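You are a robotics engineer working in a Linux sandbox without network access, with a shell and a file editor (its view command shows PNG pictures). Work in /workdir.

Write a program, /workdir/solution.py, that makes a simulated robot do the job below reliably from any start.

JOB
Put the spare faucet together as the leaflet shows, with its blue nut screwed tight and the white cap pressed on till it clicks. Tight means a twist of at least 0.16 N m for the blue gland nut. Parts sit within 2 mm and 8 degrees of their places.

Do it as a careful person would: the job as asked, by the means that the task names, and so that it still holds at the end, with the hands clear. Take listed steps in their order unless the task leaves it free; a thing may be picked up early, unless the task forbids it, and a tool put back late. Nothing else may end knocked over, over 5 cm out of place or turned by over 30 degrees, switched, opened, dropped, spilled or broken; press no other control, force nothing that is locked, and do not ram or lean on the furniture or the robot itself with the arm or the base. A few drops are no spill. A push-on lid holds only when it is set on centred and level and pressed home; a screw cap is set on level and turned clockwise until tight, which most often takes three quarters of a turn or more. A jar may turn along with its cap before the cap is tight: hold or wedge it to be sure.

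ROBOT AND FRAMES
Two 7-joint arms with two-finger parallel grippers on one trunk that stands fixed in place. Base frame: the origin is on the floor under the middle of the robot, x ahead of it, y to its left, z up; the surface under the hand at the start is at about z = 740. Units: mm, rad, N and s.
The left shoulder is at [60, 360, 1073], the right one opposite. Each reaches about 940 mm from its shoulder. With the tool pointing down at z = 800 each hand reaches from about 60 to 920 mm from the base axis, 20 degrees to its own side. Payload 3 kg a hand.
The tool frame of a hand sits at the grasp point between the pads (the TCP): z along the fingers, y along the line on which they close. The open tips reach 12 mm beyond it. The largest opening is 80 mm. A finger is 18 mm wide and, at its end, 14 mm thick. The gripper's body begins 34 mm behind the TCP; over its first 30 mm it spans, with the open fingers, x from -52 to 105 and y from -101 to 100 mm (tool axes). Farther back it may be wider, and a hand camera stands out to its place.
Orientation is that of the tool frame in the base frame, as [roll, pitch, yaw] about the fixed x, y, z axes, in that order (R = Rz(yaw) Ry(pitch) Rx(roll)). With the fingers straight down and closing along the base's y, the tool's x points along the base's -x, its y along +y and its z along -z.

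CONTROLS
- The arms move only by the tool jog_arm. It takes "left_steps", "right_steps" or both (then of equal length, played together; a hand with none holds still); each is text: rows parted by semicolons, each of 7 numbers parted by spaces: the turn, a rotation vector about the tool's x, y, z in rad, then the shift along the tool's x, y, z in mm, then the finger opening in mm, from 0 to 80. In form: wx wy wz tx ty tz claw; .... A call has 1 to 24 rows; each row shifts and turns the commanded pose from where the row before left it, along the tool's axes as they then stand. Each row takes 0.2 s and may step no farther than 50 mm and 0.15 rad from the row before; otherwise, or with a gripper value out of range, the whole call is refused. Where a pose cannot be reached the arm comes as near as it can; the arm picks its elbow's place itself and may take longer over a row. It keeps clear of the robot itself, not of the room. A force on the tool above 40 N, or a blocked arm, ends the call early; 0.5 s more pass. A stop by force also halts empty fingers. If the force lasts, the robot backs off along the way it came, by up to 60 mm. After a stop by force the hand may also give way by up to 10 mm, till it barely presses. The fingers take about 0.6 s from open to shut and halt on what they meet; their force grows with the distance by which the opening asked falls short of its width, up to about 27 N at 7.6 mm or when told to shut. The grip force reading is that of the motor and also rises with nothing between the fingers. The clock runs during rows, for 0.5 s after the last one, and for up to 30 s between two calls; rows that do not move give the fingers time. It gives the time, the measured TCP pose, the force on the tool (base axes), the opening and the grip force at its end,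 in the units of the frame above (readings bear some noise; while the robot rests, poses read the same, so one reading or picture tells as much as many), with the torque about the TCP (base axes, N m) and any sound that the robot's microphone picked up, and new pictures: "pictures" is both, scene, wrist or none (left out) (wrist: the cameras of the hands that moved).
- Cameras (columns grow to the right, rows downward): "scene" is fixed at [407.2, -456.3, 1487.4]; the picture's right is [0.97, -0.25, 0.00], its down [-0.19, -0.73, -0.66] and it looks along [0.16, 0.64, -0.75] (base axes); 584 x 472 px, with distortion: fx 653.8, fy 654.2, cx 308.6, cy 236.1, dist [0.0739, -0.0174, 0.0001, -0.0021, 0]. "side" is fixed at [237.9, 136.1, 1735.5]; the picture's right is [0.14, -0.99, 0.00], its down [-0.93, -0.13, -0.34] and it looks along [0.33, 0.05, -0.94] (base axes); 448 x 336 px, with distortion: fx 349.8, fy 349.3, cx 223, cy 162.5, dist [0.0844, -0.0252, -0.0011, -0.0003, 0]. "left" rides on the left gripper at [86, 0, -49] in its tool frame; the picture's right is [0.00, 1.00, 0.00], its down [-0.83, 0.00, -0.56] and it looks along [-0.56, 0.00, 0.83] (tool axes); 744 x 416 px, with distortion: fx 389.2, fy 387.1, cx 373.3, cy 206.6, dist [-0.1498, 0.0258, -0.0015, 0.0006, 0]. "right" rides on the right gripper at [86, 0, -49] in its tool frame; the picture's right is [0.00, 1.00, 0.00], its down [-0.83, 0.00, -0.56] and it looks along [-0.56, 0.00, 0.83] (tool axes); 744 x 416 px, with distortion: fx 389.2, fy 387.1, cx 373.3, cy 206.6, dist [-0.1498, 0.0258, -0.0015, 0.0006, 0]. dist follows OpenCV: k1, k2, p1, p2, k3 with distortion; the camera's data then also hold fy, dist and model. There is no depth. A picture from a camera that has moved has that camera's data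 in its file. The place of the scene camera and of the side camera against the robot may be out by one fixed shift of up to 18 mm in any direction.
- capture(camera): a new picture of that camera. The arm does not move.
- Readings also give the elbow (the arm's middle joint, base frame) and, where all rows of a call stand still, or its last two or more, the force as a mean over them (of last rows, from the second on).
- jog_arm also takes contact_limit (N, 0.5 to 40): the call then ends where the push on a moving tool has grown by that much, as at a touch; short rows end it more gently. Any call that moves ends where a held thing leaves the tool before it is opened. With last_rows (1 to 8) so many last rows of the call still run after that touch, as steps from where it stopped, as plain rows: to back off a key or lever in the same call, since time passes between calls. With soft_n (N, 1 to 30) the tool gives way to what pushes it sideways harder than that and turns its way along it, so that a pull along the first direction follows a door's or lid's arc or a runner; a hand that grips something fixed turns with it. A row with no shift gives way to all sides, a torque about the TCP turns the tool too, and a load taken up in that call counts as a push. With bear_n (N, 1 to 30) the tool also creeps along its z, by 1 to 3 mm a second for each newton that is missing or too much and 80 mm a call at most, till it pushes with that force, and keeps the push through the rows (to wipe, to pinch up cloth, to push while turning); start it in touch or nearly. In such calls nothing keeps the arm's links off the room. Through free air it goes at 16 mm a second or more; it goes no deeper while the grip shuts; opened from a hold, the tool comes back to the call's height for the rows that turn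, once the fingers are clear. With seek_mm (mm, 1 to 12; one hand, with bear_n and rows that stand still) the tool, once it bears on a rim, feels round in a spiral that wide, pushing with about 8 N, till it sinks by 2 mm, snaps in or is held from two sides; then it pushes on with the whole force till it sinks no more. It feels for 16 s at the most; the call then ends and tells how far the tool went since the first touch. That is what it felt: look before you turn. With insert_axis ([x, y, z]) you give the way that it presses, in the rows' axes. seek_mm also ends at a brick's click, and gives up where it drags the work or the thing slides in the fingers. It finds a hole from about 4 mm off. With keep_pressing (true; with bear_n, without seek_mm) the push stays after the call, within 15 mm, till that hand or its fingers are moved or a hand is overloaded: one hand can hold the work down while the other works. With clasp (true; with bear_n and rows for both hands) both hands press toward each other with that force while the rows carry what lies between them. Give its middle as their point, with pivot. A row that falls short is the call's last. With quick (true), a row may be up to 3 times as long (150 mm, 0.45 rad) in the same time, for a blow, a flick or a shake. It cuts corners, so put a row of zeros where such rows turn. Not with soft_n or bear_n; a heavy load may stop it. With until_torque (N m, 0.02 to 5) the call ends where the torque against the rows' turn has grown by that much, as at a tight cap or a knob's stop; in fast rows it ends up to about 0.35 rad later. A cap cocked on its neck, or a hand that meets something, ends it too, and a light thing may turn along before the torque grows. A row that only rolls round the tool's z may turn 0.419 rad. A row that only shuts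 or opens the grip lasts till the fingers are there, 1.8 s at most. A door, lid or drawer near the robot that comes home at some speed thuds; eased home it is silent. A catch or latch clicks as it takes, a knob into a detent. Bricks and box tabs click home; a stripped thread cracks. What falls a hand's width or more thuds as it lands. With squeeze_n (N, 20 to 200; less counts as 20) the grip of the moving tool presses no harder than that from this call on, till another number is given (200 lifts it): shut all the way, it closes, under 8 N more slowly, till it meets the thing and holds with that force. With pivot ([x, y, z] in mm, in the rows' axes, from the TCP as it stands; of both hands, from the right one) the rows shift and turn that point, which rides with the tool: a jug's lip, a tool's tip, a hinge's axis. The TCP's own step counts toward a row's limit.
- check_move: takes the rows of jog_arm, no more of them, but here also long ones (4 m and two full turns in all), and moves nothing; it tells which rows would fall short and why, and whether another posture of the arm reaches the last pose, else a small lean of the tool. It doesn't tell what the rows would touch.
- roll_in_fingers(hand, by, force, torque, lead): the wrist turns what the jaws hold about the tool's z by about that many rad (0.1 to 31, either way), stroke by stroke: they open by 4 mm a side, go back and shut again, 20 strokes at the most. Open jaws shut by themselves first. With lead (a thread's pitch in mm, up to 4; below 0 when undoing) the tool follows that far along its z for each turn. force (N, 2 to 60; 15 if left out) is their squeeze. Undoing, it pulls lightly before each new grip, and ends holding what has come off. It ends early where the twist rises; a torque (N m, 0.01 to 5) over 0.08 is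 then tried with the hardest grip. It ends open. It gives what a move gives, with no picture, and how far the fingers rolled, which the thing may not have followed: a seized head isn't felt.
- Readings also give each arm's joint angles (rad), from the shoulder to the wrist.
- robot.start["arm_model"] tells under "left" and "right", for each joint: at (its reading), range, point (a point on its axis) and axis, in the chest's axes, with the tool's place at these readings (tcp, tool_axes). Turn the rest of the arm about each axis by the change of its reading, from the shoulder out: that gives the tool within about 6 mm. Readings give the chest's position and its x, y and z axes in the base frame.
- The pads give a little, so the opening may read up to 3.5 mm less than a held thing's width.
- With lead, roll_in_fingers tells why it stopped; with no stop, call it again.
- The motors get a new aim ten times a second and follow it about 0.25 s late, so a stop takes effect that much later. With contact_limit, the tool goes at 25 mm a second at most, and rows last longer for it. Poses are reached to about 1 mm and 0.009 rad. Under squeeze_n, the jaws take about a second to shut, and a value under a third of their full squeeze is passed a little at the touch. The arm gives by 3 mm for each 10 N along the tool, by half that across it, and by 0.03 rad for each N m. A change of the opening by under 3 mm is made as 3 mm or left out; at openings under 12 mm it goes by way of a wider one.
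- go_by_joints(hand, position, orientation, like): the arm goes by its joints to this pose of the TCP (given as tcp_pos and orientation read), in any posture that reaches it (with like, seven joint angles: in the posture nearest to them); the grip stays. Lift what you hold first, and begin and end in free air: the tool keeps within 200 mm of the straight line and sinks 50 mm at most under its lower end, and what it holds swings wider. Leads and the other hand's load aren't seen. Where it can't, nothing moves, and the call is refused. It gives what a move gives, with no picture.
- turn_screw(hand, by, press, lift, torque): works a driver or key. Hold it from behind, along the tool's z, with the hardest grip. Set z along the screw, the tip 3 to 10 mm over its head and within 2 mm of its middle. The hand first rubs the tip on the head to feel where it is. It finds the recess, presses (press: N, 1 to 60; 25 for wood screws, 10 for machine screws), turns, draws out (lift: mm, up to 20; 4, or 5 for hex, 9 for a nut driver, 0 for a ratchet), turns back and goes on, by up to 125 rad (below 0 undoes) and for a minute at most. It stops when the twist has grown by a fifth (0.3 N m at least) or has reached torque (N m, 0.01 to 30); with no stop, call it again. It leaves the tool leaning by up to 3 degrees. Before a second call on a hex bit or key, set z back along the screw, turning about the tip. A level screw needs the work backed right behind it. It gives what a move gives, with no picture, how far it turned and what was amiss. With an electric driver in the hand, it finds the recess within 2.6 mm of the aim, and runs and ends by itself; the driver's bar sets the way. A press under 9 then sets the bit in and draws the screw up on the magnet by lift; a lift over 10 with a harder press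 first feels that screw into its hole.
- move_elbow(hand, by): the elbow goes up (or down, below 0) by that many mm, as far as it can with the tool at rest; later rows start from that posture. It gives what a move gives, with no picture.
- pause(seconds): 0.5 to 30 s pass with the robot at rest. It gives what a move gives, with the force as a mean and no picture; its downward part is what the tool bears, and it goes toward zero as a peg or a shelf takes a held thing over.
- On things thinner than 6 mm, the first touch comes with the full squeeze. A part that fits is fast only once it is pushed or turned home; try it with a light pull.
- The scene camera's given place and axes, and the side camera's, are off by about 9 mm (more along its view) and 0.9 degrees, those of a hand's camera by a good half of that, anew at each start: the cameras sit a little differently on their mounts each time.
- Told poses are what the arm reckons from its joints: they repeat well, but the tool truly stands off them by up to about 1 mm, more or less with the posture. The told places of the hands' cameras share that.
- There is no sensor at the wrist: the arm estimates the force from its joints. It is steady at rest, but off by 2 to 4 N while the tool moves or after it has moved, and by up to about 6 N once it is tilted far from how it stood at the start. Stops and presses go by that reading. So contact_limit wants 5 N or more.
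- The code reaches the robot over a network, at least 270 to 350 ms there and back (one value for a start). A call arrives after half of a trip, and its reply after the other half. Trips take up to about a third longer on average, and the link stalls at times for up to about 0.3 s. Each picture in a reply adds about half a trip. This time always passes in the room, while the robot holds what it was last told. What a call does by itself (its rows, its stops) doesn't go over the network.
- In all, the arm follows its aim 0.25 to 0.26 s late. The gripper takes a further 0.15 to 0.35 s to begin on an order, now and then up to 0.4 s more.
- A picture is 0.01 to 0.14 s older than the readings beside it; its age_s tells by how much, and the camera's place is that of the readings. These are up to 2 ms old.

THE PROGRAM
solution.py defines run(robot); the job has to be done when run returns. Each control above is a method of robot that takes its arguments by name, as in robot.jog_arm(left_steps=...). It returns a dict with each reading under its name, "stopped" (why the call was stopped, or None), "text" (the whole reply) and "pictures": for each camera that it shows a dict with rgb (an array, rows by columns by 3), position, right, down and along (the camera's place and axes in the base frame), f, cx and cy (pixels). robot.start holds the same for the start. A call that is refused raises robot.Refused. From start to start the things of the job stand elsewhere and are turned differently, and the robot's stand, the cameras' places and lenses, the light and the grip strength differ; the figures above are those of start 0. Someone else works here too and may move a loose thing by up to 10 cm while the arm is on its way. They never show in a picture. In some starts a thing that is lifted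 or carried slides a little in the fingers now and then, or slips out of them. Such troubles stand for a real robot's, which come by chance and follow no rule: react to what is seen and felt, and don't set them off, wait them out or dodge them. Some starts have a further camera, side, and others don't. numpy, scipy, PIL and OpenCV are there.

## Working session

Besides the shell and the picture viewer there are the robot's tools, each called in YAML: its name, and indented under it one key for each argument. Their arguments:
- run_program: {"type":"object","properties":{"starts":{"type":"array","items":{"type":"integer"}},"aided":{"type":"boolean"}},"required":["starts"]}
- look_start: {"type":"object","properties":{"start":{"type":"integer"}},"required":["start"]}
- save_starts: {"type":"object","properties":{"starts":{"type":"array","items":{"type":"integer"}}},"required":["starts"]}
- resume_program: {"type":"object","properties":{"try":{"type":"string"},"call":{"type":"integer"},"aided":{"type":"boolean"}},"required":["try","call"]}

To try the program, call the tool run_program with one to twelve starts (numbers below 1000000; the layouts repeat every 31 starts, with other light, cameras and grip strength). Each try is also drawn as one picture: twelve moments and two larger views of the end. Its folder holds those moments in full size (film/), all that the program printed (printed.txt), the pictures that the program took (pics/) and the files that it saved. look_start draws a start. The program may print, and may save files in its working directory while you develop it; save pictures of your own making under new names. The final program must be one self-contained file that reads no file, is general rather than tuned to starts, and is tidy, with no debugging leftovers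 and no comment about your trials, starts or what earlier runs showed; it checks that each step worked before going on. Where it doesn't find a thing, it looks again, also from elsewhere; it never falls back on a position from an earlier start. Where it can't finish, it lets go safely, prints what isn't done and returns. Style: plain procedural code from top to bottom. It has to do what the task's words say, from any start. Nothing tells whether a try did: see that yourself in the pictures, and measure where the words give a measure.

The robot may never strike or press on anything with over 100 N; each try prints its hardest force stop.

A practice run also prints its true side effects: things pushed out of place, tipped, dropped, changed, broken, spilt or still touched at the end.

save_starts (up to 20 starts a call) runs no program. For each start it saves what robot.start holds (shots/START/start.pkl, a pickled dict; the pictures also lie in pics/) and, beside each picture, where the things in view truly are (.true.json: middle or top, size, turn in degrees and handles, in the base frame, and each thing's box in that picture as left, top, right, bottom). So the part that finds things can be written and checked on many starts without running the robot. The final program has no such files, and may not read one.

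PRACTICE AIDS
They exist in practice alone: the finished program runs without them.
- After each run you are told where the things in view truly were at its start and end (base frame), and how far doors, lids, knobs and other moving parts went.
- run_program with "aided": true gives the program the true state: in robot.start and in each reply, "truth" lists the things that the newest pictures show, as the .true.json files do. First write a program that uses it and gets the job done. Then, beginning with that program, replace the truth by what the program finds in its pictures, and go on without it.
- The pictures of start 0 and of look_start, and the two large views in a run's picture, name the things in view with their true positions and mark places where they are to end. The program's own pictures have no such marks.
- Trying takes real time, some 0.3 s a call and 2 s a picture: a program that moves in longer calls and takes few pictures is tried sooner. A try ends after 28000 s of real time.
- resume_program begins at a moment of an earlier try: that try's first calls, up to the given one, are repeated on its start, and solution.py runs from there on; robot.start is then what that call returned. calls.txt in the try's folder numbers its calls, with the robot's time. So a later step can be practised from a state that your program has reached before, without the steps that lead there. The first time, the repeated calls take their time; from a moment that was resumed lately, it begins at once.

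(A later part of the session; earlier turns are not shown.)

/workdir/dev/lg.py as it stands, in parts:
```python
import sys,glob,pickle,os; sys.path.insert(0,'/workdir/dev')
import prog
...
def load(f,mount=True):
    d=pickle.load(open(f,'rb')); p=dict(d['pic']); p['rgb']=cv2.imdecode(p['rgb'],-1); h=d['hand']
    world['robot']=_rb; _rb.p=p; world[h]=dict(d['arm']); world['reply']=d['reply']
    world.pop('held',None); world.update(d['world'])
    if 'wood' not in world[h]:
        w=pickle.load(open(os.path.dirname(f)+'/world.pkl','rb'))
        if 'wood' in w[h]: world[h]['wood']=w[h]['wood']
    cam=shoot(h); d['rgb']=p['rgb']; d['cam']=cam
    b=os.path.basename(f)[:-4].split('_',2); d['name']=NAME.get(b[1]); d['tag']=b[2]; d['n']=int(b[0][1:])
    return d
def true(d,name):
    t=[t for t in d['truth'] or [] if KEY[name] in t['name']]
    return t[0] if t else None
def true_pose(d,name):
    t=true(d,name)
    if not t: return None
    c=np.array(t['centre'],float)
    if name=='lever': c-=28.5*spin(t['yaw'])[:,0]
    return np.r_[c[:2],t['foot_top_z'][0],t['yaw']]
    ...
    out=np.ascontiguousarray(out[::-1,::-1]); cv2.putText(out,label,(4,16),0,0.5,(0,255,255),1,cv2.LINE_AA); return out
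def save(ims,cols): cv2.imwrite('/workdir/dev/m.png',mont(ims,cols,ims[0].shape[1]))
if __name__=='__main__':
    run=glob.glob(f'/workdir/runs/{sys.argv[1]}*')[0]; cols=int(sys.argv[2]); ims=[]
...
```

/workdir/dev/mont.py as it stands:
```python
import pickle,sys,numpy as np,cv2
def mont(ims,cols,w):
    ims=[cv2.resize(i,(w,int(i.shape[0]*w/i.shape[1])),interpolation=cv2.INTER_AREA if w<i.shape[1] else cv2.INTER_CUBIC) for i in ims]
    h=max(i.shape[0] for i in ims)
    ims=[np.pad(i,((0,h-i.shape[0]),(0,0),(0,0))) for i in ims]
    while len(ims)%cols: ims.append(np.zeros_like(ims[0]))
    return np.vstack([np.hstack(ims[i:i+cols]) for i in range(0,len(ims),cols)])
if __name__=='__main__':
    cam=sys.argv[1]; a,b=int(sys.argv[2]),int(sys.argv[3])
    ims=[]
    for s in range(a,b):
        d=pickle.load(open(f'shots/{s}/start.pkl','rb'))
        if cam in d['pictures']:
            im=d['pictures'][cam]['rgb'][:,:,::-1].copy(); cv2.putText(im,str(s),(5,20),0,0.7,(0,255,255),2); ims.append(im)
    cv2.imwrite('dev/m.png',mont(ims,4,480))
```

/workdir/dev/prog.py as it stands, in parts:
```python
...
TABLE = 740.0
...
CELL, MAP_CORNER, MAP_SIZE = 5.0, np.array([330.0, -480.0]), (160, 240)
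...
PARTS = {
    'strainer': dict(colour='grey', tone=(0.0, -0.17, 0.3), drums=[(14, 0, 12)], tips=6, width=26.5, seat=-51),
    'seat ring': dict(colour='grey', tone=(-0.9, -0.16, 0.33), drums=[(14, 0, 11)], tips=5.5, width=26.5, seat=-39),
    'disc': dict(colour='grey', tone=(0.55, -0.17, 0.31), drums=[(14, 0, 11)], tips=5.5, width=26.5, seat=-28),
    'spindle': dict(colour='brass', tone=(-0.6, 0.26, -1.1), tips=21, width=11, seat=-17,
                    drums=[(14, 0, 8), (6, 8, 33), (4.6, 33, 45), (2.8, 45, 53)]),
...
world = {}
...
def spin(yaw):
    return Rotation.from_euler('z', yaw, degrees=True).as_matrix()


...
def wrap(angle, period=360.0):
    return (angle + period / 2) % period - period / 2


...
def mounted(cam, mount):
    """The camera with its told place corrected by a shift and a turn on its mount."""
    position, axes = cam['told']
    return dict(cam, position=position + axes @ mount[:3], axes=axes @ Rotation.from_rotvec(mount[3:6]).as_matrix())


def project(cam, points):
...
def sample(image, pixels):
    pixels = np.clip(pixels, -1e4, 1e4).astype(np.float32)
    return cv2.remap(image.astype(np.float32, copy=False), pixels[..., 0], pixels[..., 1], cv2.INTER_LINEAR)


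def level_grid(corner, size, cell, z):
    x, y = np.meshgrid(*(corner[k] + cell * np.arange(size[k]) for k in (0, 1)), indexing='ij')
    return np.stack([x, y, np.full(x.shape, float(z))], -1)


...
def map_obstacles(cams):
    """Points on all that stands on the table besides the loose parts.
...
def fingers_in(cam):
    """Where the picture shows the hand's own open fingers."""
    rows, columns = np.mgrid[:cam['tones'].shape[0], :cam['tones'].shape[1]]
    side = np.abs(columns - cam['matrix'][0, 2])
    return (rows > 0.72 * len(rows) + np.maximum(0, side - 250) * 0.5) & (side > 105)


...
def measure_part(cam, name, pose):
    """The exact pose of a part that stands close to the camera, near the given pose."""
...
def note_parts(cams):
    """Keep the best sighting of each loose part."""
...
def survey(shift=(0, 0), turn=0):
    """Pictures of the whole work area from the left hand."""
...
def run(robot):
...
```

run_program:
  starts: [124,125,126,127]
  aided: true

```text
start 124: the program ran to its end; ended at 463 s after 251 calls; force stops 0; side effects: none; picture: runs/020_start124/film.png
truly, at the start (base frame, mm): steel strainer cup middle [523.0, 339.0, 746.0], turned 26.0 degrees; black seat ring middle [761.0, 17.0, 745.0], turned -22.0 degrees; white valve disc middle [453.0, 209.0, 745.0], turned 14.0 degrees; brass spindle middle [549.0, -76.0, 766.0], turned 70.0 degrees; red packing ring middle [622.0, 95.0, 745.0], turned 74.0 degrees; blue faucet lever middle [670.0, 246.0, 746.0], turned 32.0 degrees; blue gland nut middle [587.0, 8.0, 748.0], turned 95.0 degrees; white lever cap middle [723.0, 469.0, 746.0], turned 109.0 degrees
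truly, at the end (base frame, mm): steel strainer cup middle [720.0, 170.0, 800.0], turned 27.0 degrees; black seat ring middle [720.0, 170.0, 811.0], turned -3.0 degrees; white valve disc middle [720.0, 170.0, 822.0], turned 86.0 degrees; brass spindle middle [720.0, 170.0, 854.0], turned 110.0 degrees; red packing ring middle [720.0, 170.0, 841.0], turned 44.0 degrees; blue faucet lever middle [670.0, 246.0, 746.0], turned 32.0 degrees; blue gland nut middle [720.0, 170.0, 844.0], turned 125.0 degrees; white lever cap middle [723.0, 469.0, 746.0], turned 109.0 degrees; fan wheel middle [620.0, -360.0, 761.0], turned -90.0 degrees
bore [720. 173. 845.] [721. 173. 845.] 0.6613589
prepared [719.96 170.05 845.  ] [-4.5  1.4  2.2] lean 0.0 missing []
  plan strainer left 0 0.0 True [522. 341.   0.]
   ~slid strainer take 15 [ 2.4 -0.3 -0. ] tilt 0 yaw 26
   ~stop 102.4 stopped in row 3 (left hand): it sank and bears again, or is held from two sides; the commanded pose is now the measured one [722.0, 169.6, 856.8] 26.4
seek 
stopped in row 3 (left hand): it sank and bears again, or is held from two sides; the commanded pose is now the measured one 839.0011914807637 839.8
strainer reached -0.8
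  plan seat ring left -30 0.0 True [760.  19.   0.]
seat ring reached 1.0
  plan disc left -90 0.0 True [453. 209.   0.]
   ~slid disc lower_onto_faucet 29 [ 0.8 -0.3  3.9] tilt 0 yaw -3
disc reached 0.9
  plan spindle left -40 0.0 True [549. -75.   0.]
spindle reached -0.2
  plan packing ring left 30 0.0 True [624.  95.   0.]
packing ring reached -0.7
  plan nut left -30 0.0 True [586.   8.   0.]
nut reached 0.3
rolled 18.71 the twist at the wrist rose to the torque asked for [720.2, 170.4, 853.8] [333.1, 360.0, 1252.1] [-0.147, 0.761, 0.506, 1.634, -0.463, 0.864, -2.232]
rolled 0.035 the twist at the wrist rose to the torque asked for [720.5, 170.5, 853.9] [333.0, 360.8, 1252.1] [-0.152, 0.763, 0.511, 1.634, -0.466, 0.864, -2.26]
lever: no hand can get at the lever
lever: no hand can get at the lever
lever: no hand can get at the lever
lever: no hand can get at the lever
lever: no hand can get at the lever
Not done: lever, cap (the lever could not be fitted)
END elbow 388.3 q7 2.299 cpu 10 pics 50 todo ['lever', 'cap']

start 125: the program crashed; ended at 1502 s after 874 calls; force stops 0; side effects: none; picture: runs/020_start125/film.png
truly, at the start (base frame, mm): steel strainer cup middle [759.0, 276.0, 746.0], turned -43.0 degrees; black seat ring middle [448.0, -97.0, 745.0], turned -55.0 degrees; white valve disc middle [602.0, 349.0, 745.0], turned -3.0 degrees; brass spindle middle [610.0, -163.0, 766.0], turned -162.0 degrees; red packing ring middle [468.0, 229.0, 745.0], turned 15.0 degrees; blue faucet lever middle [757.0, -69.0, 746.0], turned -138.0 degrees; blue gland nut middle [535.0, -72.0, 748.0], turned 162.0 degrees; white lever cap middle [518.0, 270.0, 746.0], turned 166.0 degrees
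truly, at the end (base frame, mm): steel strainer cup middle [670.0, 70.0, 800.0], turned -32.0 degrees; black seat ring middle [670.0, 70.0, 811.0], turned -6.0 degrees; white valve disc middle [670.0, 70.0, 822.0], turned 91.0 degrees; brass spindle middle [670.0, 70.0, 854.0], turned -123.0 degrees; red packing ring middle [670.0, 70.0, 841.0], turned 25.0 degrees; blue faucet lever middle [757.0, -69.0, 746.0], turned -138.0 degrees; blue gland nut middle [670.0, 70.0, 844.0], turned -157.0 degrees; white lever cap middle [518.0, 270.0, 746.0], turned 166.0 degrees; fan wheel middle [570.0, -460.0, 761.0], turned -90.0 degrees; faucet leaflet middle [919.0, 70.0, 873.0], turned -90.0 degrees
  0.]
packing ring reached -0.6
  plan nut left -40 0.0 True [535. -71.   0.]
nut reached 0.6
rolled 18.692 the twist at the wrist rose to the torque asked for [670.0, 69.9, 852.8] [312.8, 292.0, 1267.9] [0.161, 0.684, 0.323, 1.696, -0.278, 0.805, -0.955]
rolled 0.035 the twist at the wrist rose to the torque asked for [669.9, 69.8, 852.8] [315.0, 296.0, 1266.8] [0.138, 0.689, 0.349, 1.695, -0.304, 0.81, -1.093]
  plan lever right 30 16 False [ 780.  -50. -142.]
  plan lever left -148 -24 False [ 779.  -49. -140.]
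lever: the lever could not be gripped
lever: the lever could not be gripped
   ~stop 1481.8 stopped in row 7 (left hand): the arm was blocked; the commanded pose is now the measured one [662.2, 335.2, 1041.9] 38.5
lever: stopped in row 7 (left hand): the arm was blocked; the commanded pose is now the measured one
   ~stop 1491.4 stopped in row 7 (left hand): the arm was blocked; the commanded pose is now the measured one [650.0, 334.1, 1043.8] 38.5
lever: stopped in row 7 (left hand): the arm was blocked; the commanded pose is now the measured one
   ~stop 1500.8 stopped in row 7 (left hand): the arm was blocked; the commanded pose is now the measured one [646.0, 334.5, 1045.2] 38.5
lever: stopped in row 7 (left hand): the arm was blocked; the commanded pose is now the measured one
Not done: lever, cap (the lever could not be fitted)
   ~stop 1502.0 stopped in row 2 (left hand): the arm was blocked (forearm on something outside); the commanded pose is now the measured one [645.6, 334.3, 1045.0] 38.5
END elbow 431.0 q7 1.782 cpu 32 pics 163 todo ['lever', 'cap']
Traceback (most recent call last):
  File "solution.py", line 979, in run
    try: _run(_Spy(robot))
         ~~~~^^^^^^^^^^^^^
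  File "solution.py", line 935, in run
    park('left')
    ~~~~^^^^^^^^
  File "solution.py", line 171, in park
    travel(hand, PARK[hand], bearing(hand, PARK[hand]), 0)
    ~~~~~~^^^^^^^^^^^^^^^^^^^^^^^^^^^^^^^^^^^^^^^^^^^^^^^^
  File "solution.py", line 165, in travel
    move(hand, goal[:3], yaw, lean)
    ~~~~^^^^^^^^^^^^^^^^^^^^^^^^^^^
  File "solution.py", line 125, in move
    raise Trouble(stopped)
<run_path>.Trouble: stopped in row 2 (left hand): the arm was blocked (forearm on something outside); the commanded pose is now the measured one

start 126: the program ran to its end; ended at 875 s after 590 calls; force stops 0; side effects: none; picture: runs/020_start126/film.png
truly, at the start (base frame, mm): steel strainer cup middle [643.0, 419.0, 746.0], turned 145.0 degrees; black seat ring middle [573.0, 287.0, 745.0], turned -80.0 degrees; white valve disc middle [705.0, 444.0, 745.0], turned -44.0 degrees; brass spindle middle [640.0, 163.0, 766.0], turned 53.0 degrees; red packing ring middle [641.0, 80.0, 745.0], turned -175.0 degrees; blue faucet lever middle [702.0, 21.0, 746.0], turned -12.0 degrees; blue gland nut middle [531.0, -85.0, 748.0], turned -169.0 degrees; white lever cap middle [716.0, 361.0, 746.0], turned 145.0 degrees
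truly, at the end (base frame, mm): steel strainer cup middle [720.0, 120.0, 803.0], turned 136.0 degrees; black seat ring middle [762.0, 279.0, 753.0], turned -9.0 degrees; white valve disc middle [705.0, 444.0, 745.0], turned -44.0 degrees; brass spindle middle [640.0, 163.0, 766.0], turned 53.0 degrees; red packing ring middle [641.0, 80.0, 745.0], turned -175.0 degrees; blue faucet lever middle [702.0, 21.0, 746.0], turned -12.0 degrees; blue gland nut middle [531.0, -85.0, 748.0], turned -169.0 degrees; white lever cap middle [716.0, 361.0, 746.0], turned 145.0 degrees; fan wheel middle [620.0, -410.0, 761.0], turned -90.0 degrees
bore [716. 119. 845.] [715. 118. 845.] 0.5277296
prepared [719.26 119.52 845.  ] [ 1.5  0.9 -0.4] lean 0.0 missing []
  plan strainer left 10 0.0 True [642. 420.   0.]
strainer reached 0.3
  plan seat ring left -10 0.0 True [572. 287.   0.]
   ~heard thud 125.5
   ~stop 125.5 stopped in row 6 (left hand): the held thing left the tool; the commanded pose is now the measured one [571.9, 286.5, 935.3] 0.0
seat ring: stopped in row 6 (left hand): the held thing left the tool; the commanded pose is now the measured one
seat ring: the seat ring could not be gripped
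seat ring: the seat ring could not be gripped
seat ring: the seat ring could not be gripped
last look 0.3 [ 6.1 -0.5  0.   0. ]
seat ring: the seat ring could not be gripped
Not done: seat ring, disc, spindle, packing ring, nut, lever, cap (the seat ring could not be fitted)
END elbow 378.1 q7 1.679 cpu 36 pics 122 todo ['seat ring', 'disc', 'spindle', 'packing ring', 'nut', 'lever', 'cap']

start 127: the program ran to its end; ended at 532 s after 297 calls; force stops 0; side effects: none; picture: runs/020_start127/film.png
truly, at the start (base frame, mm): steel strainer cup middle [539.0, 342.0, 746.0], turned -75.0 degrees; black seat ring middle [530.0, 124.0, 745.0], turned -103.0 degrees; white valve disc middle [650.0, 0.0, 745.0], turned -175.0 degrees; brass spindle middle [688.0, -217.0, 766.0], turned -114.0 degrees; red packing ring middle [681.0, 219.0, 745.0], turned -86.0 degrees; blue faucet lever middle [569.0, -98.0, 746.0], turned 53.0 degrees; blue gland nut middle [566.0, 241.0, 748.0], turned -95.0 degrees; white lever cap middle [495.0, 222.0, 746.0], turned -8.0 degrees
truly, at the end (base frame, mm): steel strainer cup middle [669.0, 120.0, 800.0], turned -90.0 degrees; black seat ring middle [669.0, 120.0, 811.0], turned -60.0 degrees; white valve disc middle [670.0, 120.0, 822.0], turned 92.0 degrees; brass spindle middle [670.0, 121.0, 854.0], turned -41.0 degrees; red packing ring middle [670.0, 120.0, 841.0], turned -16.0 degrees; blue faucet lever middle [569.0, -98.0, 746.0], turned 53.0 degrees; blue gland nut middle [670.0, 120.0, 844.0], turned -75.0 degrees; white lever cap middle [495.0, 222.0, 746.0], turned -8.0 degrees; fan wheel middle [570.0, -410.0, 761.0], turned -90.0 degrees
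bore [671. 124. 845.] [670. 120. 845.] 0.53096294
prepared [669.45 120.46 845.  ] [-0.1 -0.8 -3.3] lean 0.0 missing []
  plan strainer left 0 0.0 True [538. 343.   0.]
strainer reached 1.3
  plan seat ring left -40 0.0 True [529. 126.   0.]
seat ring reached 0.9
  plan disc left 90 0.0 True [649.   1.   0.]
disc reached 1.7
  plan spindle right 10 0.0 False [ 687. -215.    0.]
  plan spindle left -30 0.0 True [430. 120.  42.]
spindle reached -0.1
  plan packing ring left -70 0.0 True [681. 220.   0.]
packing ring reached -0.9
  plan nut left -20 0.0 True [565. 242.   0.]
nut reached 0.5
rolled 18.71 the twist at the wrist rose to the torque asked for [669.5, 119.9, 854.0] [315.0, 339.0, 1277.0] [-0.07, 0.667, 0.494, 1.791, -0.443, 0.785, -2.059]
rolled 0.017 the twist at the wrist rose to the torque asked for [669.4, 119.9, 854.0] [314.8, 339.1, 1276.1] [-0.075, 0.668, 0.499, 1.791, -0.449, 0.787, -2.087]
lever: no hand can get at the lever
lever: no hand can get at the lever
lever: no hand can get at the lever
lever: no hand can get at the lever
lever: no hand can get at the lever
Not done: lever, cap (the lever could not be fitted)
END elbow 408.2 q7 2.14 cpu 12 pics 58 todo ['lever', 'cap']
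```

```bash
cd /workdir; cat > dev/t_map.py <<'EOF'
import sys; sys.path.insert(0,'/workdir/dev')
from lg import *
def draw(run,rebuild=True):
    w=pickle.load(open(run+'/world.pkl','rb'))
    cams=[load(f)['cam'] for f in sorted(glob.glob(run+'/p00[1-4]*survey.pkl'))]
    cams=[mounted(c,w['left']['mount']) for c in cams]
    world.update({k:w[k] for k in('bore','parts','fixed','bare')}); world['todo']=list(PARTS)
    if rebuild: world['parts']={}; note_parts(cams); map_obstacles(cams)
    S=2.5; grid=level_grid(MAP_CORNER,(MAP_SIZE[0]*2,MAP_SIZE[1]*2),S,TABLE); im=np.zeros((*grid.shape[:2],3),np.float32); n=np.zeros(grid.shape[:2])+1e-6
    for c in cams:
        px=project(c,grid); ok=sample(~fingers_in(c),px)>0.9; im+=sample(c['soft'],px)*ok[...,None]; n+=ok
    im=np.ascontiguousarray((im/n[...,None])[...,::-1].astype(np.uint8))
    P=world['fixed']; P=P[np.argsort(P[:,2])]
    for p in P:
        i,j=((p[:2]-MAP_CORNER)/S).astype(int); h=min(255,int((p[2]-TABLE)*1.2)); cv2.circle(im,(j,i),0,(255-h,h,0) if h>40 else (255,0,255),-1)
    for nme,p in world['parts'].items():
        i,j=((p['pose'][:2]-MAP_CORNER)/S).astype(int); cv2.circle(im,(j,i),8,(0,0,255),1)
    im=np.ascontiguousarray(im[::-1,::-1]); cv2.putText(im,run.split('_')[-1]+' %d'%len(world['parts'])+str(np.round(world['bore'][:2])),(4,16),0,0.5,(0,255,255),1)
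    return im
if __name__=='__main__':
    runs=[r for a in sys.argv[1:] for r in sorted(glob.glob(f'/workdir/runs/{a}*'))]
    ims=[draw(r) for r in runs]; c=2 if len(ims)<=4 else 4
    cv2.imwrite('/workdir/dev/m.png',mont(ims,c,1920//c))
EOF
python dev/t_map.py 020; cp dev/m.png dev/m1.png; ls runs/020_start126/p0[12]*|xargs -n1 basename|tr '\n' ' '; python dev/lg.py 020_start126 4 13 14 15 16 17 18 19 20 21 22 23 24 25 26 27 28
```

```text
p010_strainer_calibrate_on_bore.pkl p011_strainer_calibrate_on_bore.pkl p012_strainer_calibrate_on_bore.pkl p013_strainer_take.pkl p014_strainer_take.pkl p015_strainer_take.pkl p016_strainer_take.pkl p017_strainer_lower_onto_faucet.pkl p018_strainer_look_at_faucet.pkl p019_seatring_take.pkl p020_seatring_take.pkl p021_seatring_take.pkl p022_seatring_survey.pkl p023_seatring_survey.pkl p024_seatring_survey.pkl p025_seatring_survey.pkl p026_seatring_take.pkl p027_seatring_survey.pkl p028_seatring_survey.pkl p029_seatring_survey.pkl 
```

View /workdir/dev/m1.png

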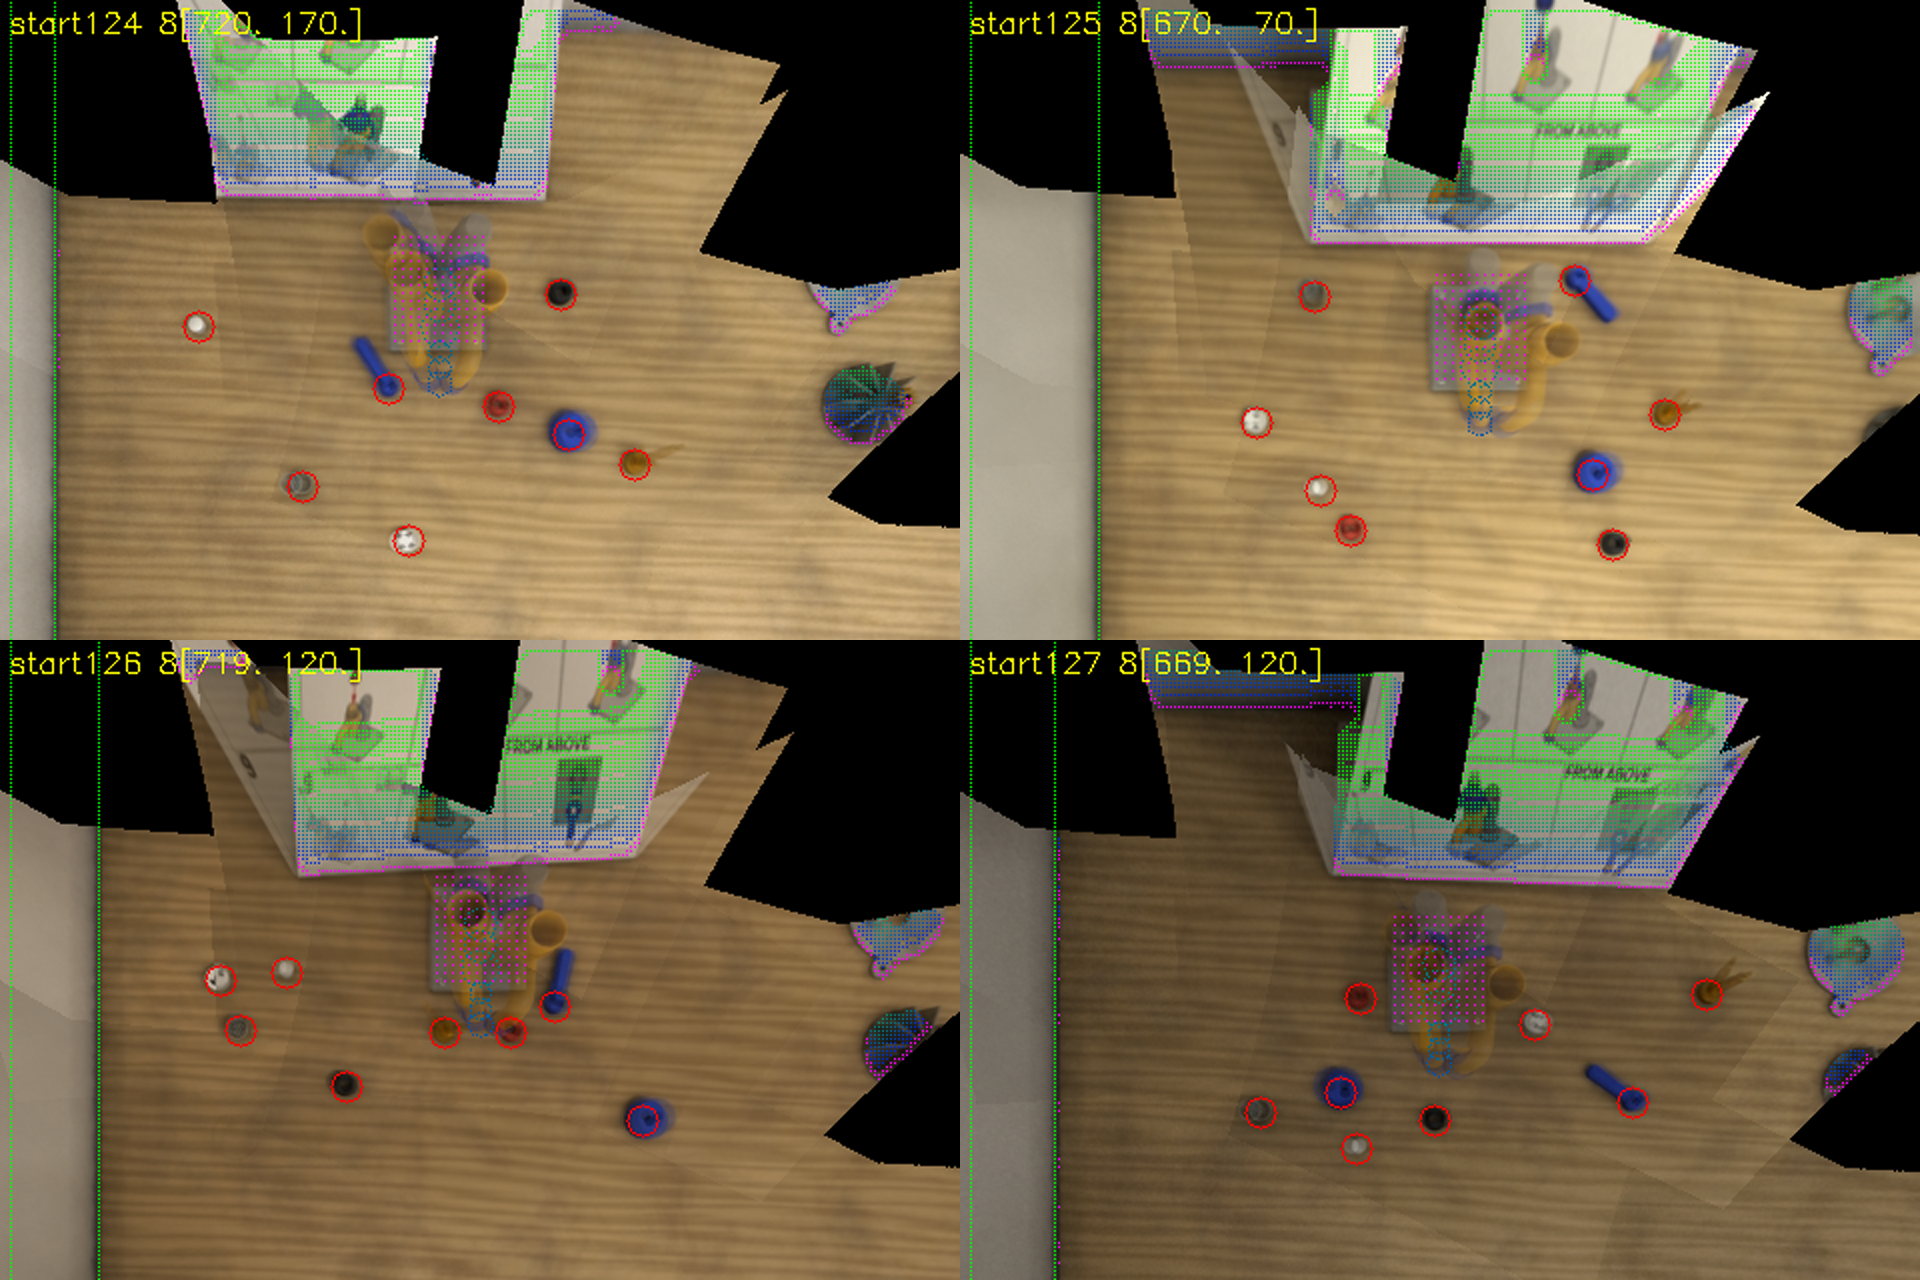

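View /workdir/dev/m.png

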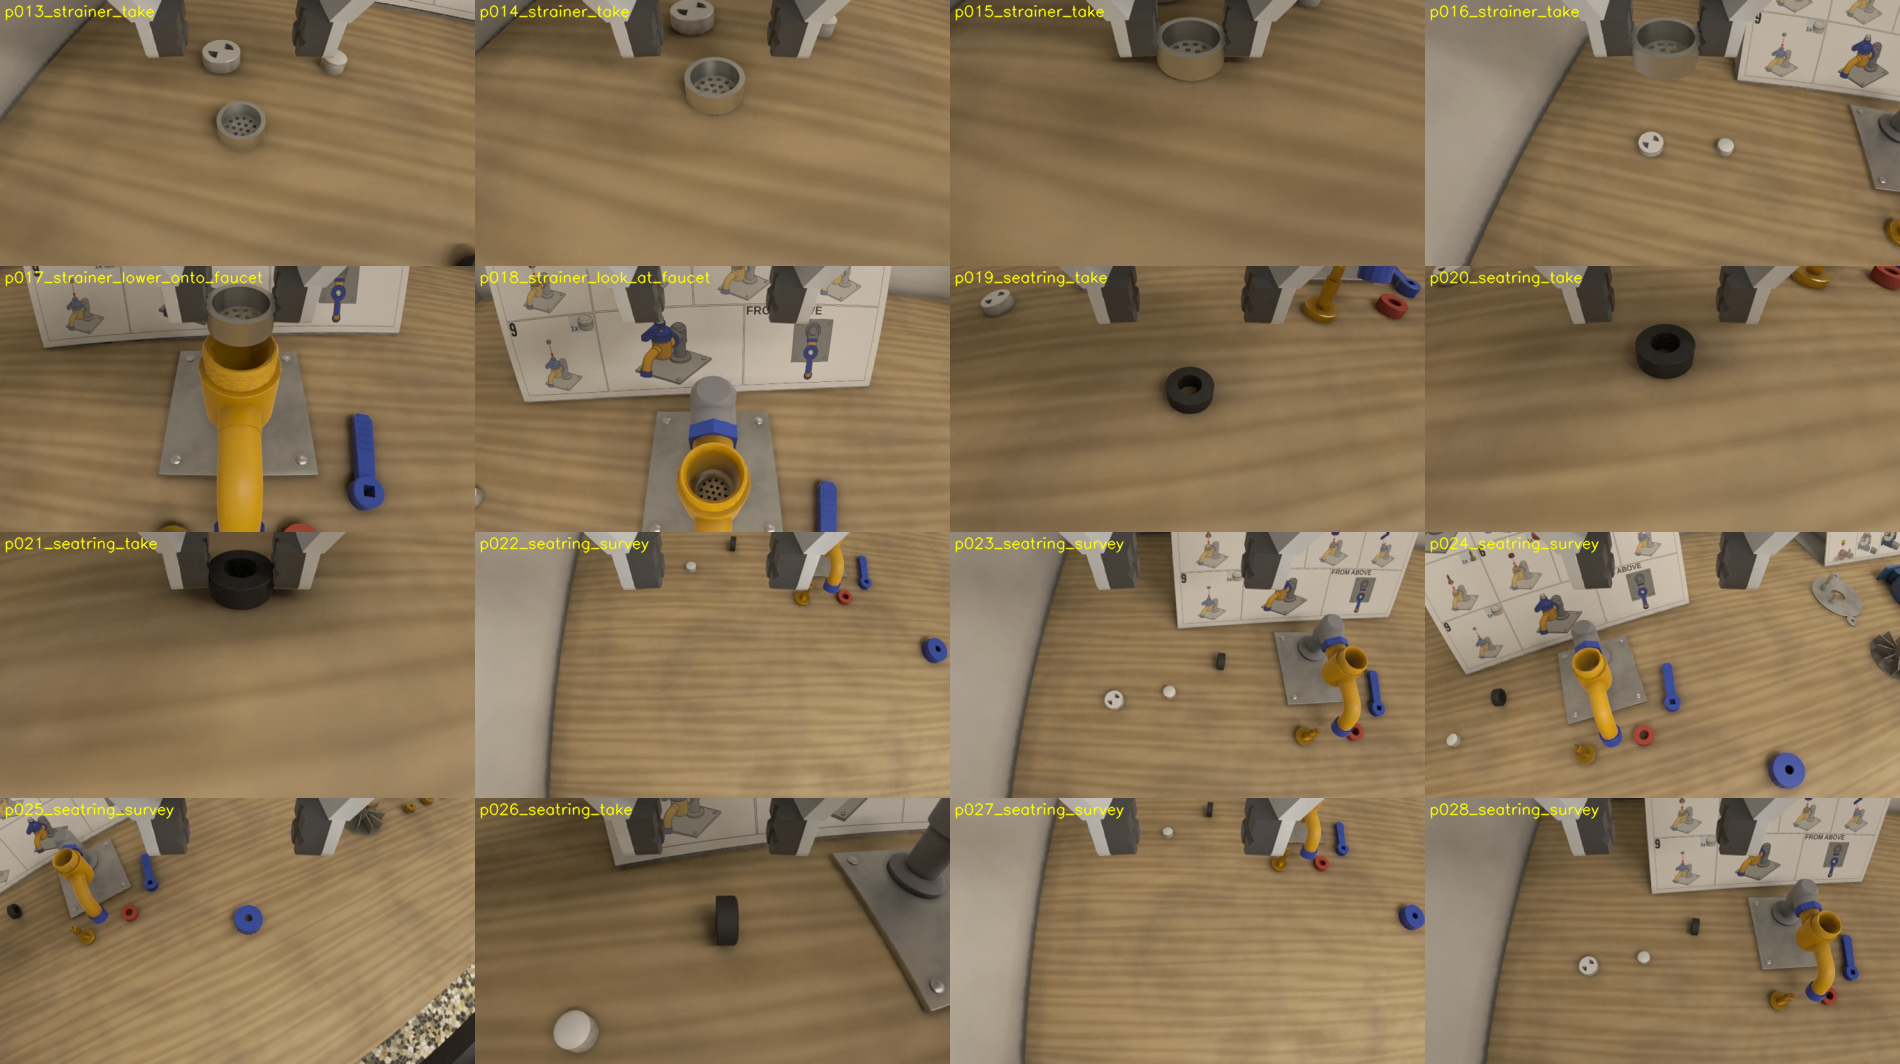

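```bash
cd /workdir; python - <<'EOF'
import sys; sys.path.insert(0,'dev')
from lg import *
for f in sorted(glob.glob('runs/020_start126/p0[12][3-8]*'))[:9]:
    d=load(f); print(os.path.basename(f),true(d,'strainer'))
for s in (124,127):
    for f in sorted(glob.glob(f'runs/020_start{s}/p*take*')):
        d=load(f); print(s,os.path.basename(f)[:8],np.round(world['parts']['lever']['pose']),round(world['parts']['lever']['score'],2),end=' | ') if d['n']%4==0 else 0
    print()
# accuracy of the close looks
for run in sorted(glob.glob('runs/020*')):
    for f in sorted(glob.glob(run+'/p*take*'))[:40]:
        d=load(f)
        if 'held' in world or d['name'] not in world['parts']: continue
        tp=true_pose(d,d['name'])
        if tp is None: continue
        s=measure_part(d['cam'],d['name'],np.r_[tp[:2],TABLE,tp[3]]); e=(s['pose'][:3]-tp[:3])@spin(d['arm']['yaw'])
        print(run[-3:],d['n'],d['name'],'h',round(d['arm']['p'][2]),np.round(e[:2],1),round(wrap(s['pose'][3]-tp[3],180),1),round(s['quality'],2),end=' | ')
    print()
EOF
```

```text
p013_strainer_take.pkl {'name': 'steel strainer cup', 'centre': [643.0, 419.0, 746.0], 'size': [28.0, 28.0, 12.0], 'yaw': 145.0, 'tilt': 0, 'foot_top_z': [740.0, 752.0]}
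p014_strainer_take.pkl {'name': 'steel strainer cup', 'centre': [643.0, 419.0, 746.0], 'size': [28.0, 28.0, 12.0], 'yaw': 145.0, 'tilt': 0, 'foot_top_z': [740.0, 752.0]}
p015_strainer_take.pkl {'name': 'steel strainer cup', 'centre': [644.0, 419.0, 746.0], 'size': [28.0, 28.0, 12.0], 'yaw': 145.0, 'tilt': 0, 'foot_top_z': [740.0, 752.0]}
p016_strainer_take.pkl {'name': 'steel strainer cup', 'centre': [643.0, 419.0, 923.0], 'size': [28.0, 28.0, 12.0], 'yaw': 145.0, 'tilt': 0, 'foot_top_z': [917.0, 929.0]}
p017_strainer_lower_onto_faucet.pkl {'name': 'steel strainer cup', 'centre': [719.0, 120.0, 863.0], 'size': [28.0, 28.0, 12.0], 'yaw': 135.0, 'tilt': 0, 'foot_top_z': [857.0, 869.0]}
p018_strainer_look_at_faucet.pkl {'name': 'steel strainer cup', 'centre': [720.0, 120.0, 803.0], 'size': [28.0, 28.0, 12.0], 'yaw': 136.0, 'tilt': 7, 'foot_top_z': [795.0, 811.0]}
p023_seatring_survey.pkl {'name': 'steel strainer cup', 'centre': [720.0, 120.0, 803.0], 'size': [28.0, 28.0, 12.0], 'yaw': 136.0, 'tilt': 7, 'foot_top_z': [795.0, 811.0]}
p024_seatring_survey.pkl {'name': 'steel strainer cup', 'centre': [720.0, 120.0, 803.0], 'size': [28.0, 28.0, 12.0], 'yaw': 136.0, 'tilt': 7, 'foot_top_z': [795.0, 811.0]}
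p025_seatring_survey.pkl {'name': 'steel strainer cup', 'centre': [720.0, 120.0, 803.0], 'size': [28.0, 28.0, 12.0], 'yaw': 136.0, 'tilt': 7, 'foot_top_z': [795.0, 811.0]}
124 p016_str [636. 237. 740. 329.] 0.51 | 124 p020_sea [636. 237. 740. 329.] 0.51 | 124 p028_dis [636. 237. 740. 329.] 0.51 | 124 p032_spi [636. 237. 740. 329.] 0.51 | 124 p040_pac [637. 223. 740.  43.] 0.54 | 124 p044_nut [637. 223. 740.  43.] 0.54 | 
127 p016_str [ 551. -121.  740.   54.] 0.83 | 127 p020_sea [ 551. -121.  740.   54.] 0.83 | 127 p028_dis [ 551. -121.  740.   54.] 0.83 | 127 p036_spi [ 551. -121.  740.   54.] 0.83 | 127 p040_spi [ 551. -121.  740.   54.] 0.83 | 127 p048_pac [586.  79. 740. 234.] 0.53 | 127 p052_nut [626.  85. 740. 288.] 0.52 | 
124 13 strainer h 813 [1.5 0.4] 0.0 1.0 | 124 14 strainer h 780 [2.4 0.5] 0.0 1.0 | 124 19 seat ring h 813 [-0.6  0.5] 0.0 1.0 | 124 20 seat ring h 780 [-0.6  0.3] 0.0 1.0 | 124 25 disc h 813 [0.9 0.5] 0.4 1.0 | 124 26 disc h 780 [1.1 0.5] 0.1 1.0 | 124 31 spindle h 828 [-1.1  0.3] 0.0 1.0 | 124 32 spindle h 795 [-0.7  0.3] 0.0 0.91 | 124 37 packing ring h 813 [-0.4  0.1] 0.0 1.0 | 124 38 packing ring h 780 [0.4 0.2] 0.0 1.0 | 124 43 nut h 813 [ 0.4 -0.1] 0.0 1.0 | 124 44 nut h 780 [ 0.7 -0.5] 0.0 1.0 | 
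125 13 strainer h 813 [ 0.3 -0. ] 0.0 1.0 | 125 14 strainer h 780 [1.5 0.3] 0.0 1.0 | 125 19 seat ring h 813 [-1.2  0.5] 0.0 1.0 | 125 20 seat ring h 780 [-1.2  0.3] 0.0 1.0 | 125 25 disc h 813 [0.6 0. ] 0.1 1.0 | 125 26 disc h 780 [ 0.6 -0. ] -0.2 1.0 | 125 31 spindle h 828 [-0.6  0.2] 0.0 1.0 | 125 32 spindle h 795 [-0.4  0. ] 0.0 1.0 | 125 37 packing ring h 813 [-0.3 -0.1] 0.0 1.0 | 125 38 packing ring h 780 [ 0.1 -0.4] 0.0 1.0 | 125 43 nut h 813 [0.6 0.8] 0.0 1.0 | 125 44 nut h 780 [0.3 0.8] 0.0 1.0 | 125 55 lever h 811 [-1.   0.3] 0.4 0.77 | 125 60 lever h 812 [-0.9 -0.5] 0.9 0.62 | 125 65 lever h 812 [-0.7 -0.7] 0.9 0.63 | 125 70 lever h 812 [-0.6 -0.4] 0.8 0.62 | 125 75 lever h 812 [-0.8 -0.5] 1.0 0.63 | 125 80 lever h 812 [-0.6 -0.4] 1.0 0.61 | 125 85 lever h 812 [-0.9 -0.7] 0.8 0.63 | 125 90 lever h 812 [-0.6 -0.6] 0.9 0.59 | 125 95 lever h 812 [-0.8 -0.4] 1.0 0.6 | 125 100 lever h 812 [-0.8 -0.6] 1.0 0.6 | 125 105 lever h 812 [-0.8 -0.6] 0.8 0.6 | 125 110 lever h 812 [-0.7 -0.4] 0.8 0.66 | 125 115 lever h 812 [-0.7 -0.6] 0.7 0.62 | 125 120 lever h 812 [-0.9 -0.7] 0.5 0.7 | 125 125 lever h 812 [-1.  -0.1] 0.1 0.61 | 125 130 lever h 812 [-0.8 -0.8] 0.9 0.59 | 
126 13 strainer h 813 [ 0.5 -0.3] 0.0 1.0 | 126 14 strainer h 780 [ 1.  -0.3] 0.0 1.0 | 126 19 seat ring h 813 [-0.4 -0.3] 0.0 1.0 | 126 20 seat ring h 780 [-0.2 -0.3] 0.0 1.0 | 126 26 seat ring h 813 [ 6.7 -1. ] 0.0 0.35 | 126 31 seat ring h 813 [ 6.4 -1.4] 0.0 0.35 | 126 32 seat ring h 813 [ 6.  -0.1] 0.0 0.36 | 126 37 seat ring h 813 [ 6.1 -1.1] 0.0 0.35 | 126 38 seat ring h 813 [ 6.2 -0.9] 0.0 0.3 | 126 43 seat ring h 813 [ 6.2 -1.1] 0.0 0.32 | 126 44 seat ring h 813 [6.3 0.4] 0.0 0.32 | 126 49 seat ring h 813 [ 6.3 -1.6] 0.0 0.35 | 126 50 seat ring h 813 [6.3 0.1] 0.0 0.3 | 126 55 seat ring h 813 [ 6.6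 -0.9] 0.0 0.33 | 126 56 seat ring h 813 [6.  0.4] 0.0 0.34 | 126 61 seat ring h 813 [ 6.  -1.1] 0.0 0.32 | 126 62 seat ring h 813 [ 6.2 -0.2] 0.0 0.33 | 126 67 seat ring h 813 [ 6.7 -0.6] 0.0 0.3 | 126 72 seat ring h 813 [ 6.2 -1.2] 0.0 0.35 | 126 73 seat ring h 813 [ 6.3 -0.4] 0.0 0.35 | 126 78 seat ring h 813 [ 6.5 -1.5] 0.0 0.35 | 126 79 seat ring h 813 [ 6.1 -0.7] 0.0 0.3 | 126 84 seat ring h 813 [ 6.3 -1.6] 0.0 0.32 | 126 85 seat ring h 813 [ 6.4 -0.1] 0.0 0.36 | 126 90 seat ring h 813 [ 6.7 -0.6] 0.0 0.32 | 126 91 seat ring h 813 [ 6.1 -0.1] 0.0 0.36 | 126 96 seat ring h 813 [ 6.2 -1.1] 0.0 0.32 | 126 97 seat ring h 813 [ 6.2 -1. ] 0.0 0.28 | 126 102 seat ring h 813 [ 6.6 -1. ] 0.0 0.35 | 126 103 seat ring h 780 [-1.3  3.3] 0.0 0.04 | 126 104 seat ring h 813 [ 6.1 -0.7] 0.0 0.35 | 126 109 seat ring h 813 [ 5.9 -1.5] 0.0 0.35 | 126 110 seat ring h 813 [ 6.  -0.3] 0.0 0.34 | 126 115 seat ring h 813 [ 6.1 -1.5] 0.0 0.39 | 126 116 seat ring h 813 [6.5 0.1] 0.0 0.31 | 126 121 seat ring h 813 [ 6.2 -1.7] 0.0 0.35 | 126 122 seat ring h 813 [6.2 0.7] 0.0 0.25 | 
127 13 strainer h 813 [-0.3  0.6] 0.0 1.0 | 127 14 strainer h 780 [0.6 0.4] 0.0 1.0 | 127 19 seat ring h 813 [-0.9  0.1] 0.0 1.0 | 127 20 seat ring h 780 [-0.7  0.1] 0.0 1.0 | 127 25 disc h 813 [0.7 0.4] -0.3 1.0 | 127 26 disc h 780 [1.4 0.3] -0.4 1.0 | 127 35 spindle h 828 [0.4 0.2] 0.0 1.0 | 127 36 spindle h 795 [-0.5  0.2] 0.0 0.96 | 127 39 spindle h 828 [-1.1  0.7] 0.0 1.0 | 127 40 spindle h 795 [-0.7  0.5] 0.0 0.92 | 127 45 packing ring h 813 [-0.6  0.1] 0.0 1.0 | 127 46 packing ring h 780 [-0.6  0.1] 0.0 1.0 | 127 51 nut h 813 [-0.5  0.5] 0.0 1.0 | 127 52 nut h 780 [-0.1  0.3] 0.0 1.0 | 
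```

```bash
cd /workdir; python - <<'EOF'
import sys; sys.path.insert(0,'dev')
from lg import *
for f in sorted(glob.glob('runs/020_start125/p*')):
    if not f.endswith('pkl'): continue
    n=int(os.path.basename(f)[1:4])
    if n in list(range(1,6))+list(range(47,62))+list(range(150,164)):
        d=pickle.load(open(f,'rb')); r=d['reply']; print(os.path.basename(f)[:22].ljust(22),d['hand'][0],np.round(r['left_tcp_pos']),round(d['arm']['yaw']),round(d['arm']['lean']),np.round(r['left_elbow']),np.round(r['left_joint angles'],2))
EOF
python dev/lg.py 020_start125 4 51 52 53 54 55 56 57 60
```

```text
p001_strainer_survey.p l [ 475.  332. 1051.] -3 -18 [  82.  357. 1399.] [ 0.04 -0.19  0.02  2.29  0.01  1.35  0.01]
p002_strainer_survey.p l [ 672.  332. 1042.] -2 -10 [ 238.  353. 1347.] [ 0.03  0.32  0.01  1.68 -0.    1.31  0.01]
p003_strainer_survey.p l [ 627.   58. 1031.] -19 -4 [ 234.  287. 1340.] [ 0.31  0.36  0.2   1.67 -0.06  1.18  0.2 ]
p004_strainer_survey.p l [ 472.  -32. 1049.] -30 -16 [ 189.  269. 1359.] [ 0.44  0.26  0.33  1.77 -0.01  1.4   0.26]
p005_strainer_prepare. l [ 622.  104. 1011.] -24 0 [ 213.  304. 1356.] [ 0.26  0.27  0.19  1.88 -0.06  1.    0.04]
p047_nut_lower_onto_fa l [670.  70. 911.] 0 0 [ 282.  274. 1296.] [ 0.32  0.56  0.14  1.7  -0.1   0.89  0.51]
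p048_nut_look_at_fauce l [676.  70. 921.] 0 0 [ 280.  269. 1296.] [ 0.36  0.56  0.1   1.66 -0.06  0.92  0.48]
p049_nut_find_square.p l [675.  68. 927.] -25 8 [ 270.  283. 1311.] [ 0.29  0.5   0.17  1.8  -0.12  0.71  0.09]
p050_nut_find_square.p l [674.  72. 927.] 25 8 [ 261.  256. 1308.] [ 0.49  0.51 -0.04  1.76 -0.13  0.79  0.98]
p051_lever_calibrate_o r [ 400.  390. 1050.] 23 0 [ -64.  402. 1372.] [ 0.17 -0.66 -0.25  2.72 -0.17  1.06  0.15]
p052_lever_calibrate_o r [ 400.  390. 1050.] -22 0 [ -64.  402. 1372.] [ 0.17 -0.66 -0.25  2.72 -0.17  1.06  0.15]
p053_lever_calibrate_o r [ 400.  390. 1050.] 68 0 [ -64.  402. 1372.] [ 0.17 -0.65 -0.25  2.72 -0.17  1.06  0.15]
p054_lever_calibrate_o r [ 400.  390. 1050.] 23 0 [ -64.  402. 1372.] [ 0.17 -0.65 -0.25  2.72 -0.17  1.06  0.15]
p055_lever_take.pkl    r [ 400.  390. 1050.] 30 16 [ -64.  402. 1372.] [ 0.17 -0.65 -0.25  2.72 -0.17  1.06  0.15]
p056_lever_survey.pkl  l [ 475.  332. 1052.] -3 -18 [  84.  372. 1398.] [ 0.3  -0.19 -0.23  2.29 -0.03  1.35  0.05]
p057_lever_survey.pkl  l [ 672.  333. 1041.] -2 -10 [ 238.  335. 1345.] [ 0.25  0.33 -0.23  1.68  0.08  1.32 -0.04]
p058_lever_survey.pkl  l [ 627.   58. 1030.] -19 -4 [ 223.  266. 1340.] [ 0.56  0.36 -0.09  1.68  0.05  1.18  0.14]
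p059_lever_survey.pkl  l [ 471.  -33. 1049.] -30 -16 [ 177.  257. 1360.] [0.7  0.24 0.05 1.77 0.05 1.4  0.22]
p060_lever_take.pkl    l [779. -50. 812.] -148 -24 [ 336.  186. 1091.] [ 0.53  1.26  0.12  0.77 -0.59  1.   -1.72]
p061_lever_survey.pkl  l [ 475.  332. 1051.] -3 -18 [  84.  369. 1399.] [ 0.24 -0.19 -0.17  2.29 -0.02  1.35  0.05]
p150_lever_take.pkl    l [780. -50. 812.] -148 -24 [ 351.  212. 1076.] [ 0.3   1.37  0.72  0.74 -1.21  1.16 -1.61]
p151_lever_survey.pkl  l [ 475.  333. 1051.] -3 -18 [  82.  303. 1394.] [-0.74 -0.26  0.76  2.28  0.16  1.37 -0.12]
p152_lever_survey.pkl  l [ 672.  332. 1042.] -2 -10 [ 244.  419. 1336.] [-0.61  0.43  0.78  1.67 -0.28  1.35  0.21]
p153_lever_survey.pkl  l [ 627.   58. 1030.] -19 -4 [ 271.  344. 1322.] [-0.23  0.51  0.86  1.65 -0.38  1.24  0.41]
p154_lever_survey.pkl  l [ 471.  -32. 1049.] -30 -16 [ 235.  314. 1345.] [-0.14  0.42  1.02  1.76 -0.26  1.43  0.44]
p155_lever_take.pkl    l [780. -50. 812.] -148 -24 [ 349.  208. 1073.] [ 0.31  1.38  0.73  0.71 -1.21  1.18 -1.61]
p156_lever_survey.pkl  l [ 475.  333. 1051.] -3 -18 [  82.  297. 1393.] [-0.79 -0.27  0.81  2.28  0.18  1.37 -0.13]
p157_lever_survey.pkl  l [ 672.  332. 1042.] -2 -10 [ 245.  425. 1334.] [-0.65  0.44  0.83  1.67 -0.31  1.36  0.22]
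p158_lever_survey.pkl  l [ 627.   58. 1031.] -19 -4 [ 273.  349. 1321.] [-0.26  0.52  0.9   1.65 -0.41  1.25  0.43]
p159_lever_survey.pkl  l [ 471.  -32. 1049.] -30 -16 [ 242.  320. 1341.] [-0.18  0.45  1.08  1.76 -0.29  1.44  0.47]
p160_lever_take.pkl    l [778. -49. 811.] -147 -24 [ 350.  210. 1071.] [ 0.3   1.39  0.77  0.71 -1.25  1.19 -1.6 ]
p161_lever_survey.pkl  l [ 474.  332. 1051.] -3 -18 [  80.  288. 1391.] [-0.85 -0.3   0.86  2.29  0.2   1.37 -0.16]
p162_lever_survey.pkl  l [ 475.  332. 1051.] -3 -18 [  82.  285. 1390.] [-0.88 -0.3   0.89  2.28  0.2   1.38 -0.17]
p163_lever_survey.pkl  l [ 475.  332. 1051.] -3 -18 [  82.  279. 1389.] [-0.92 -0.32  0.93  2.28  0.22  1.38 -0.18]
```

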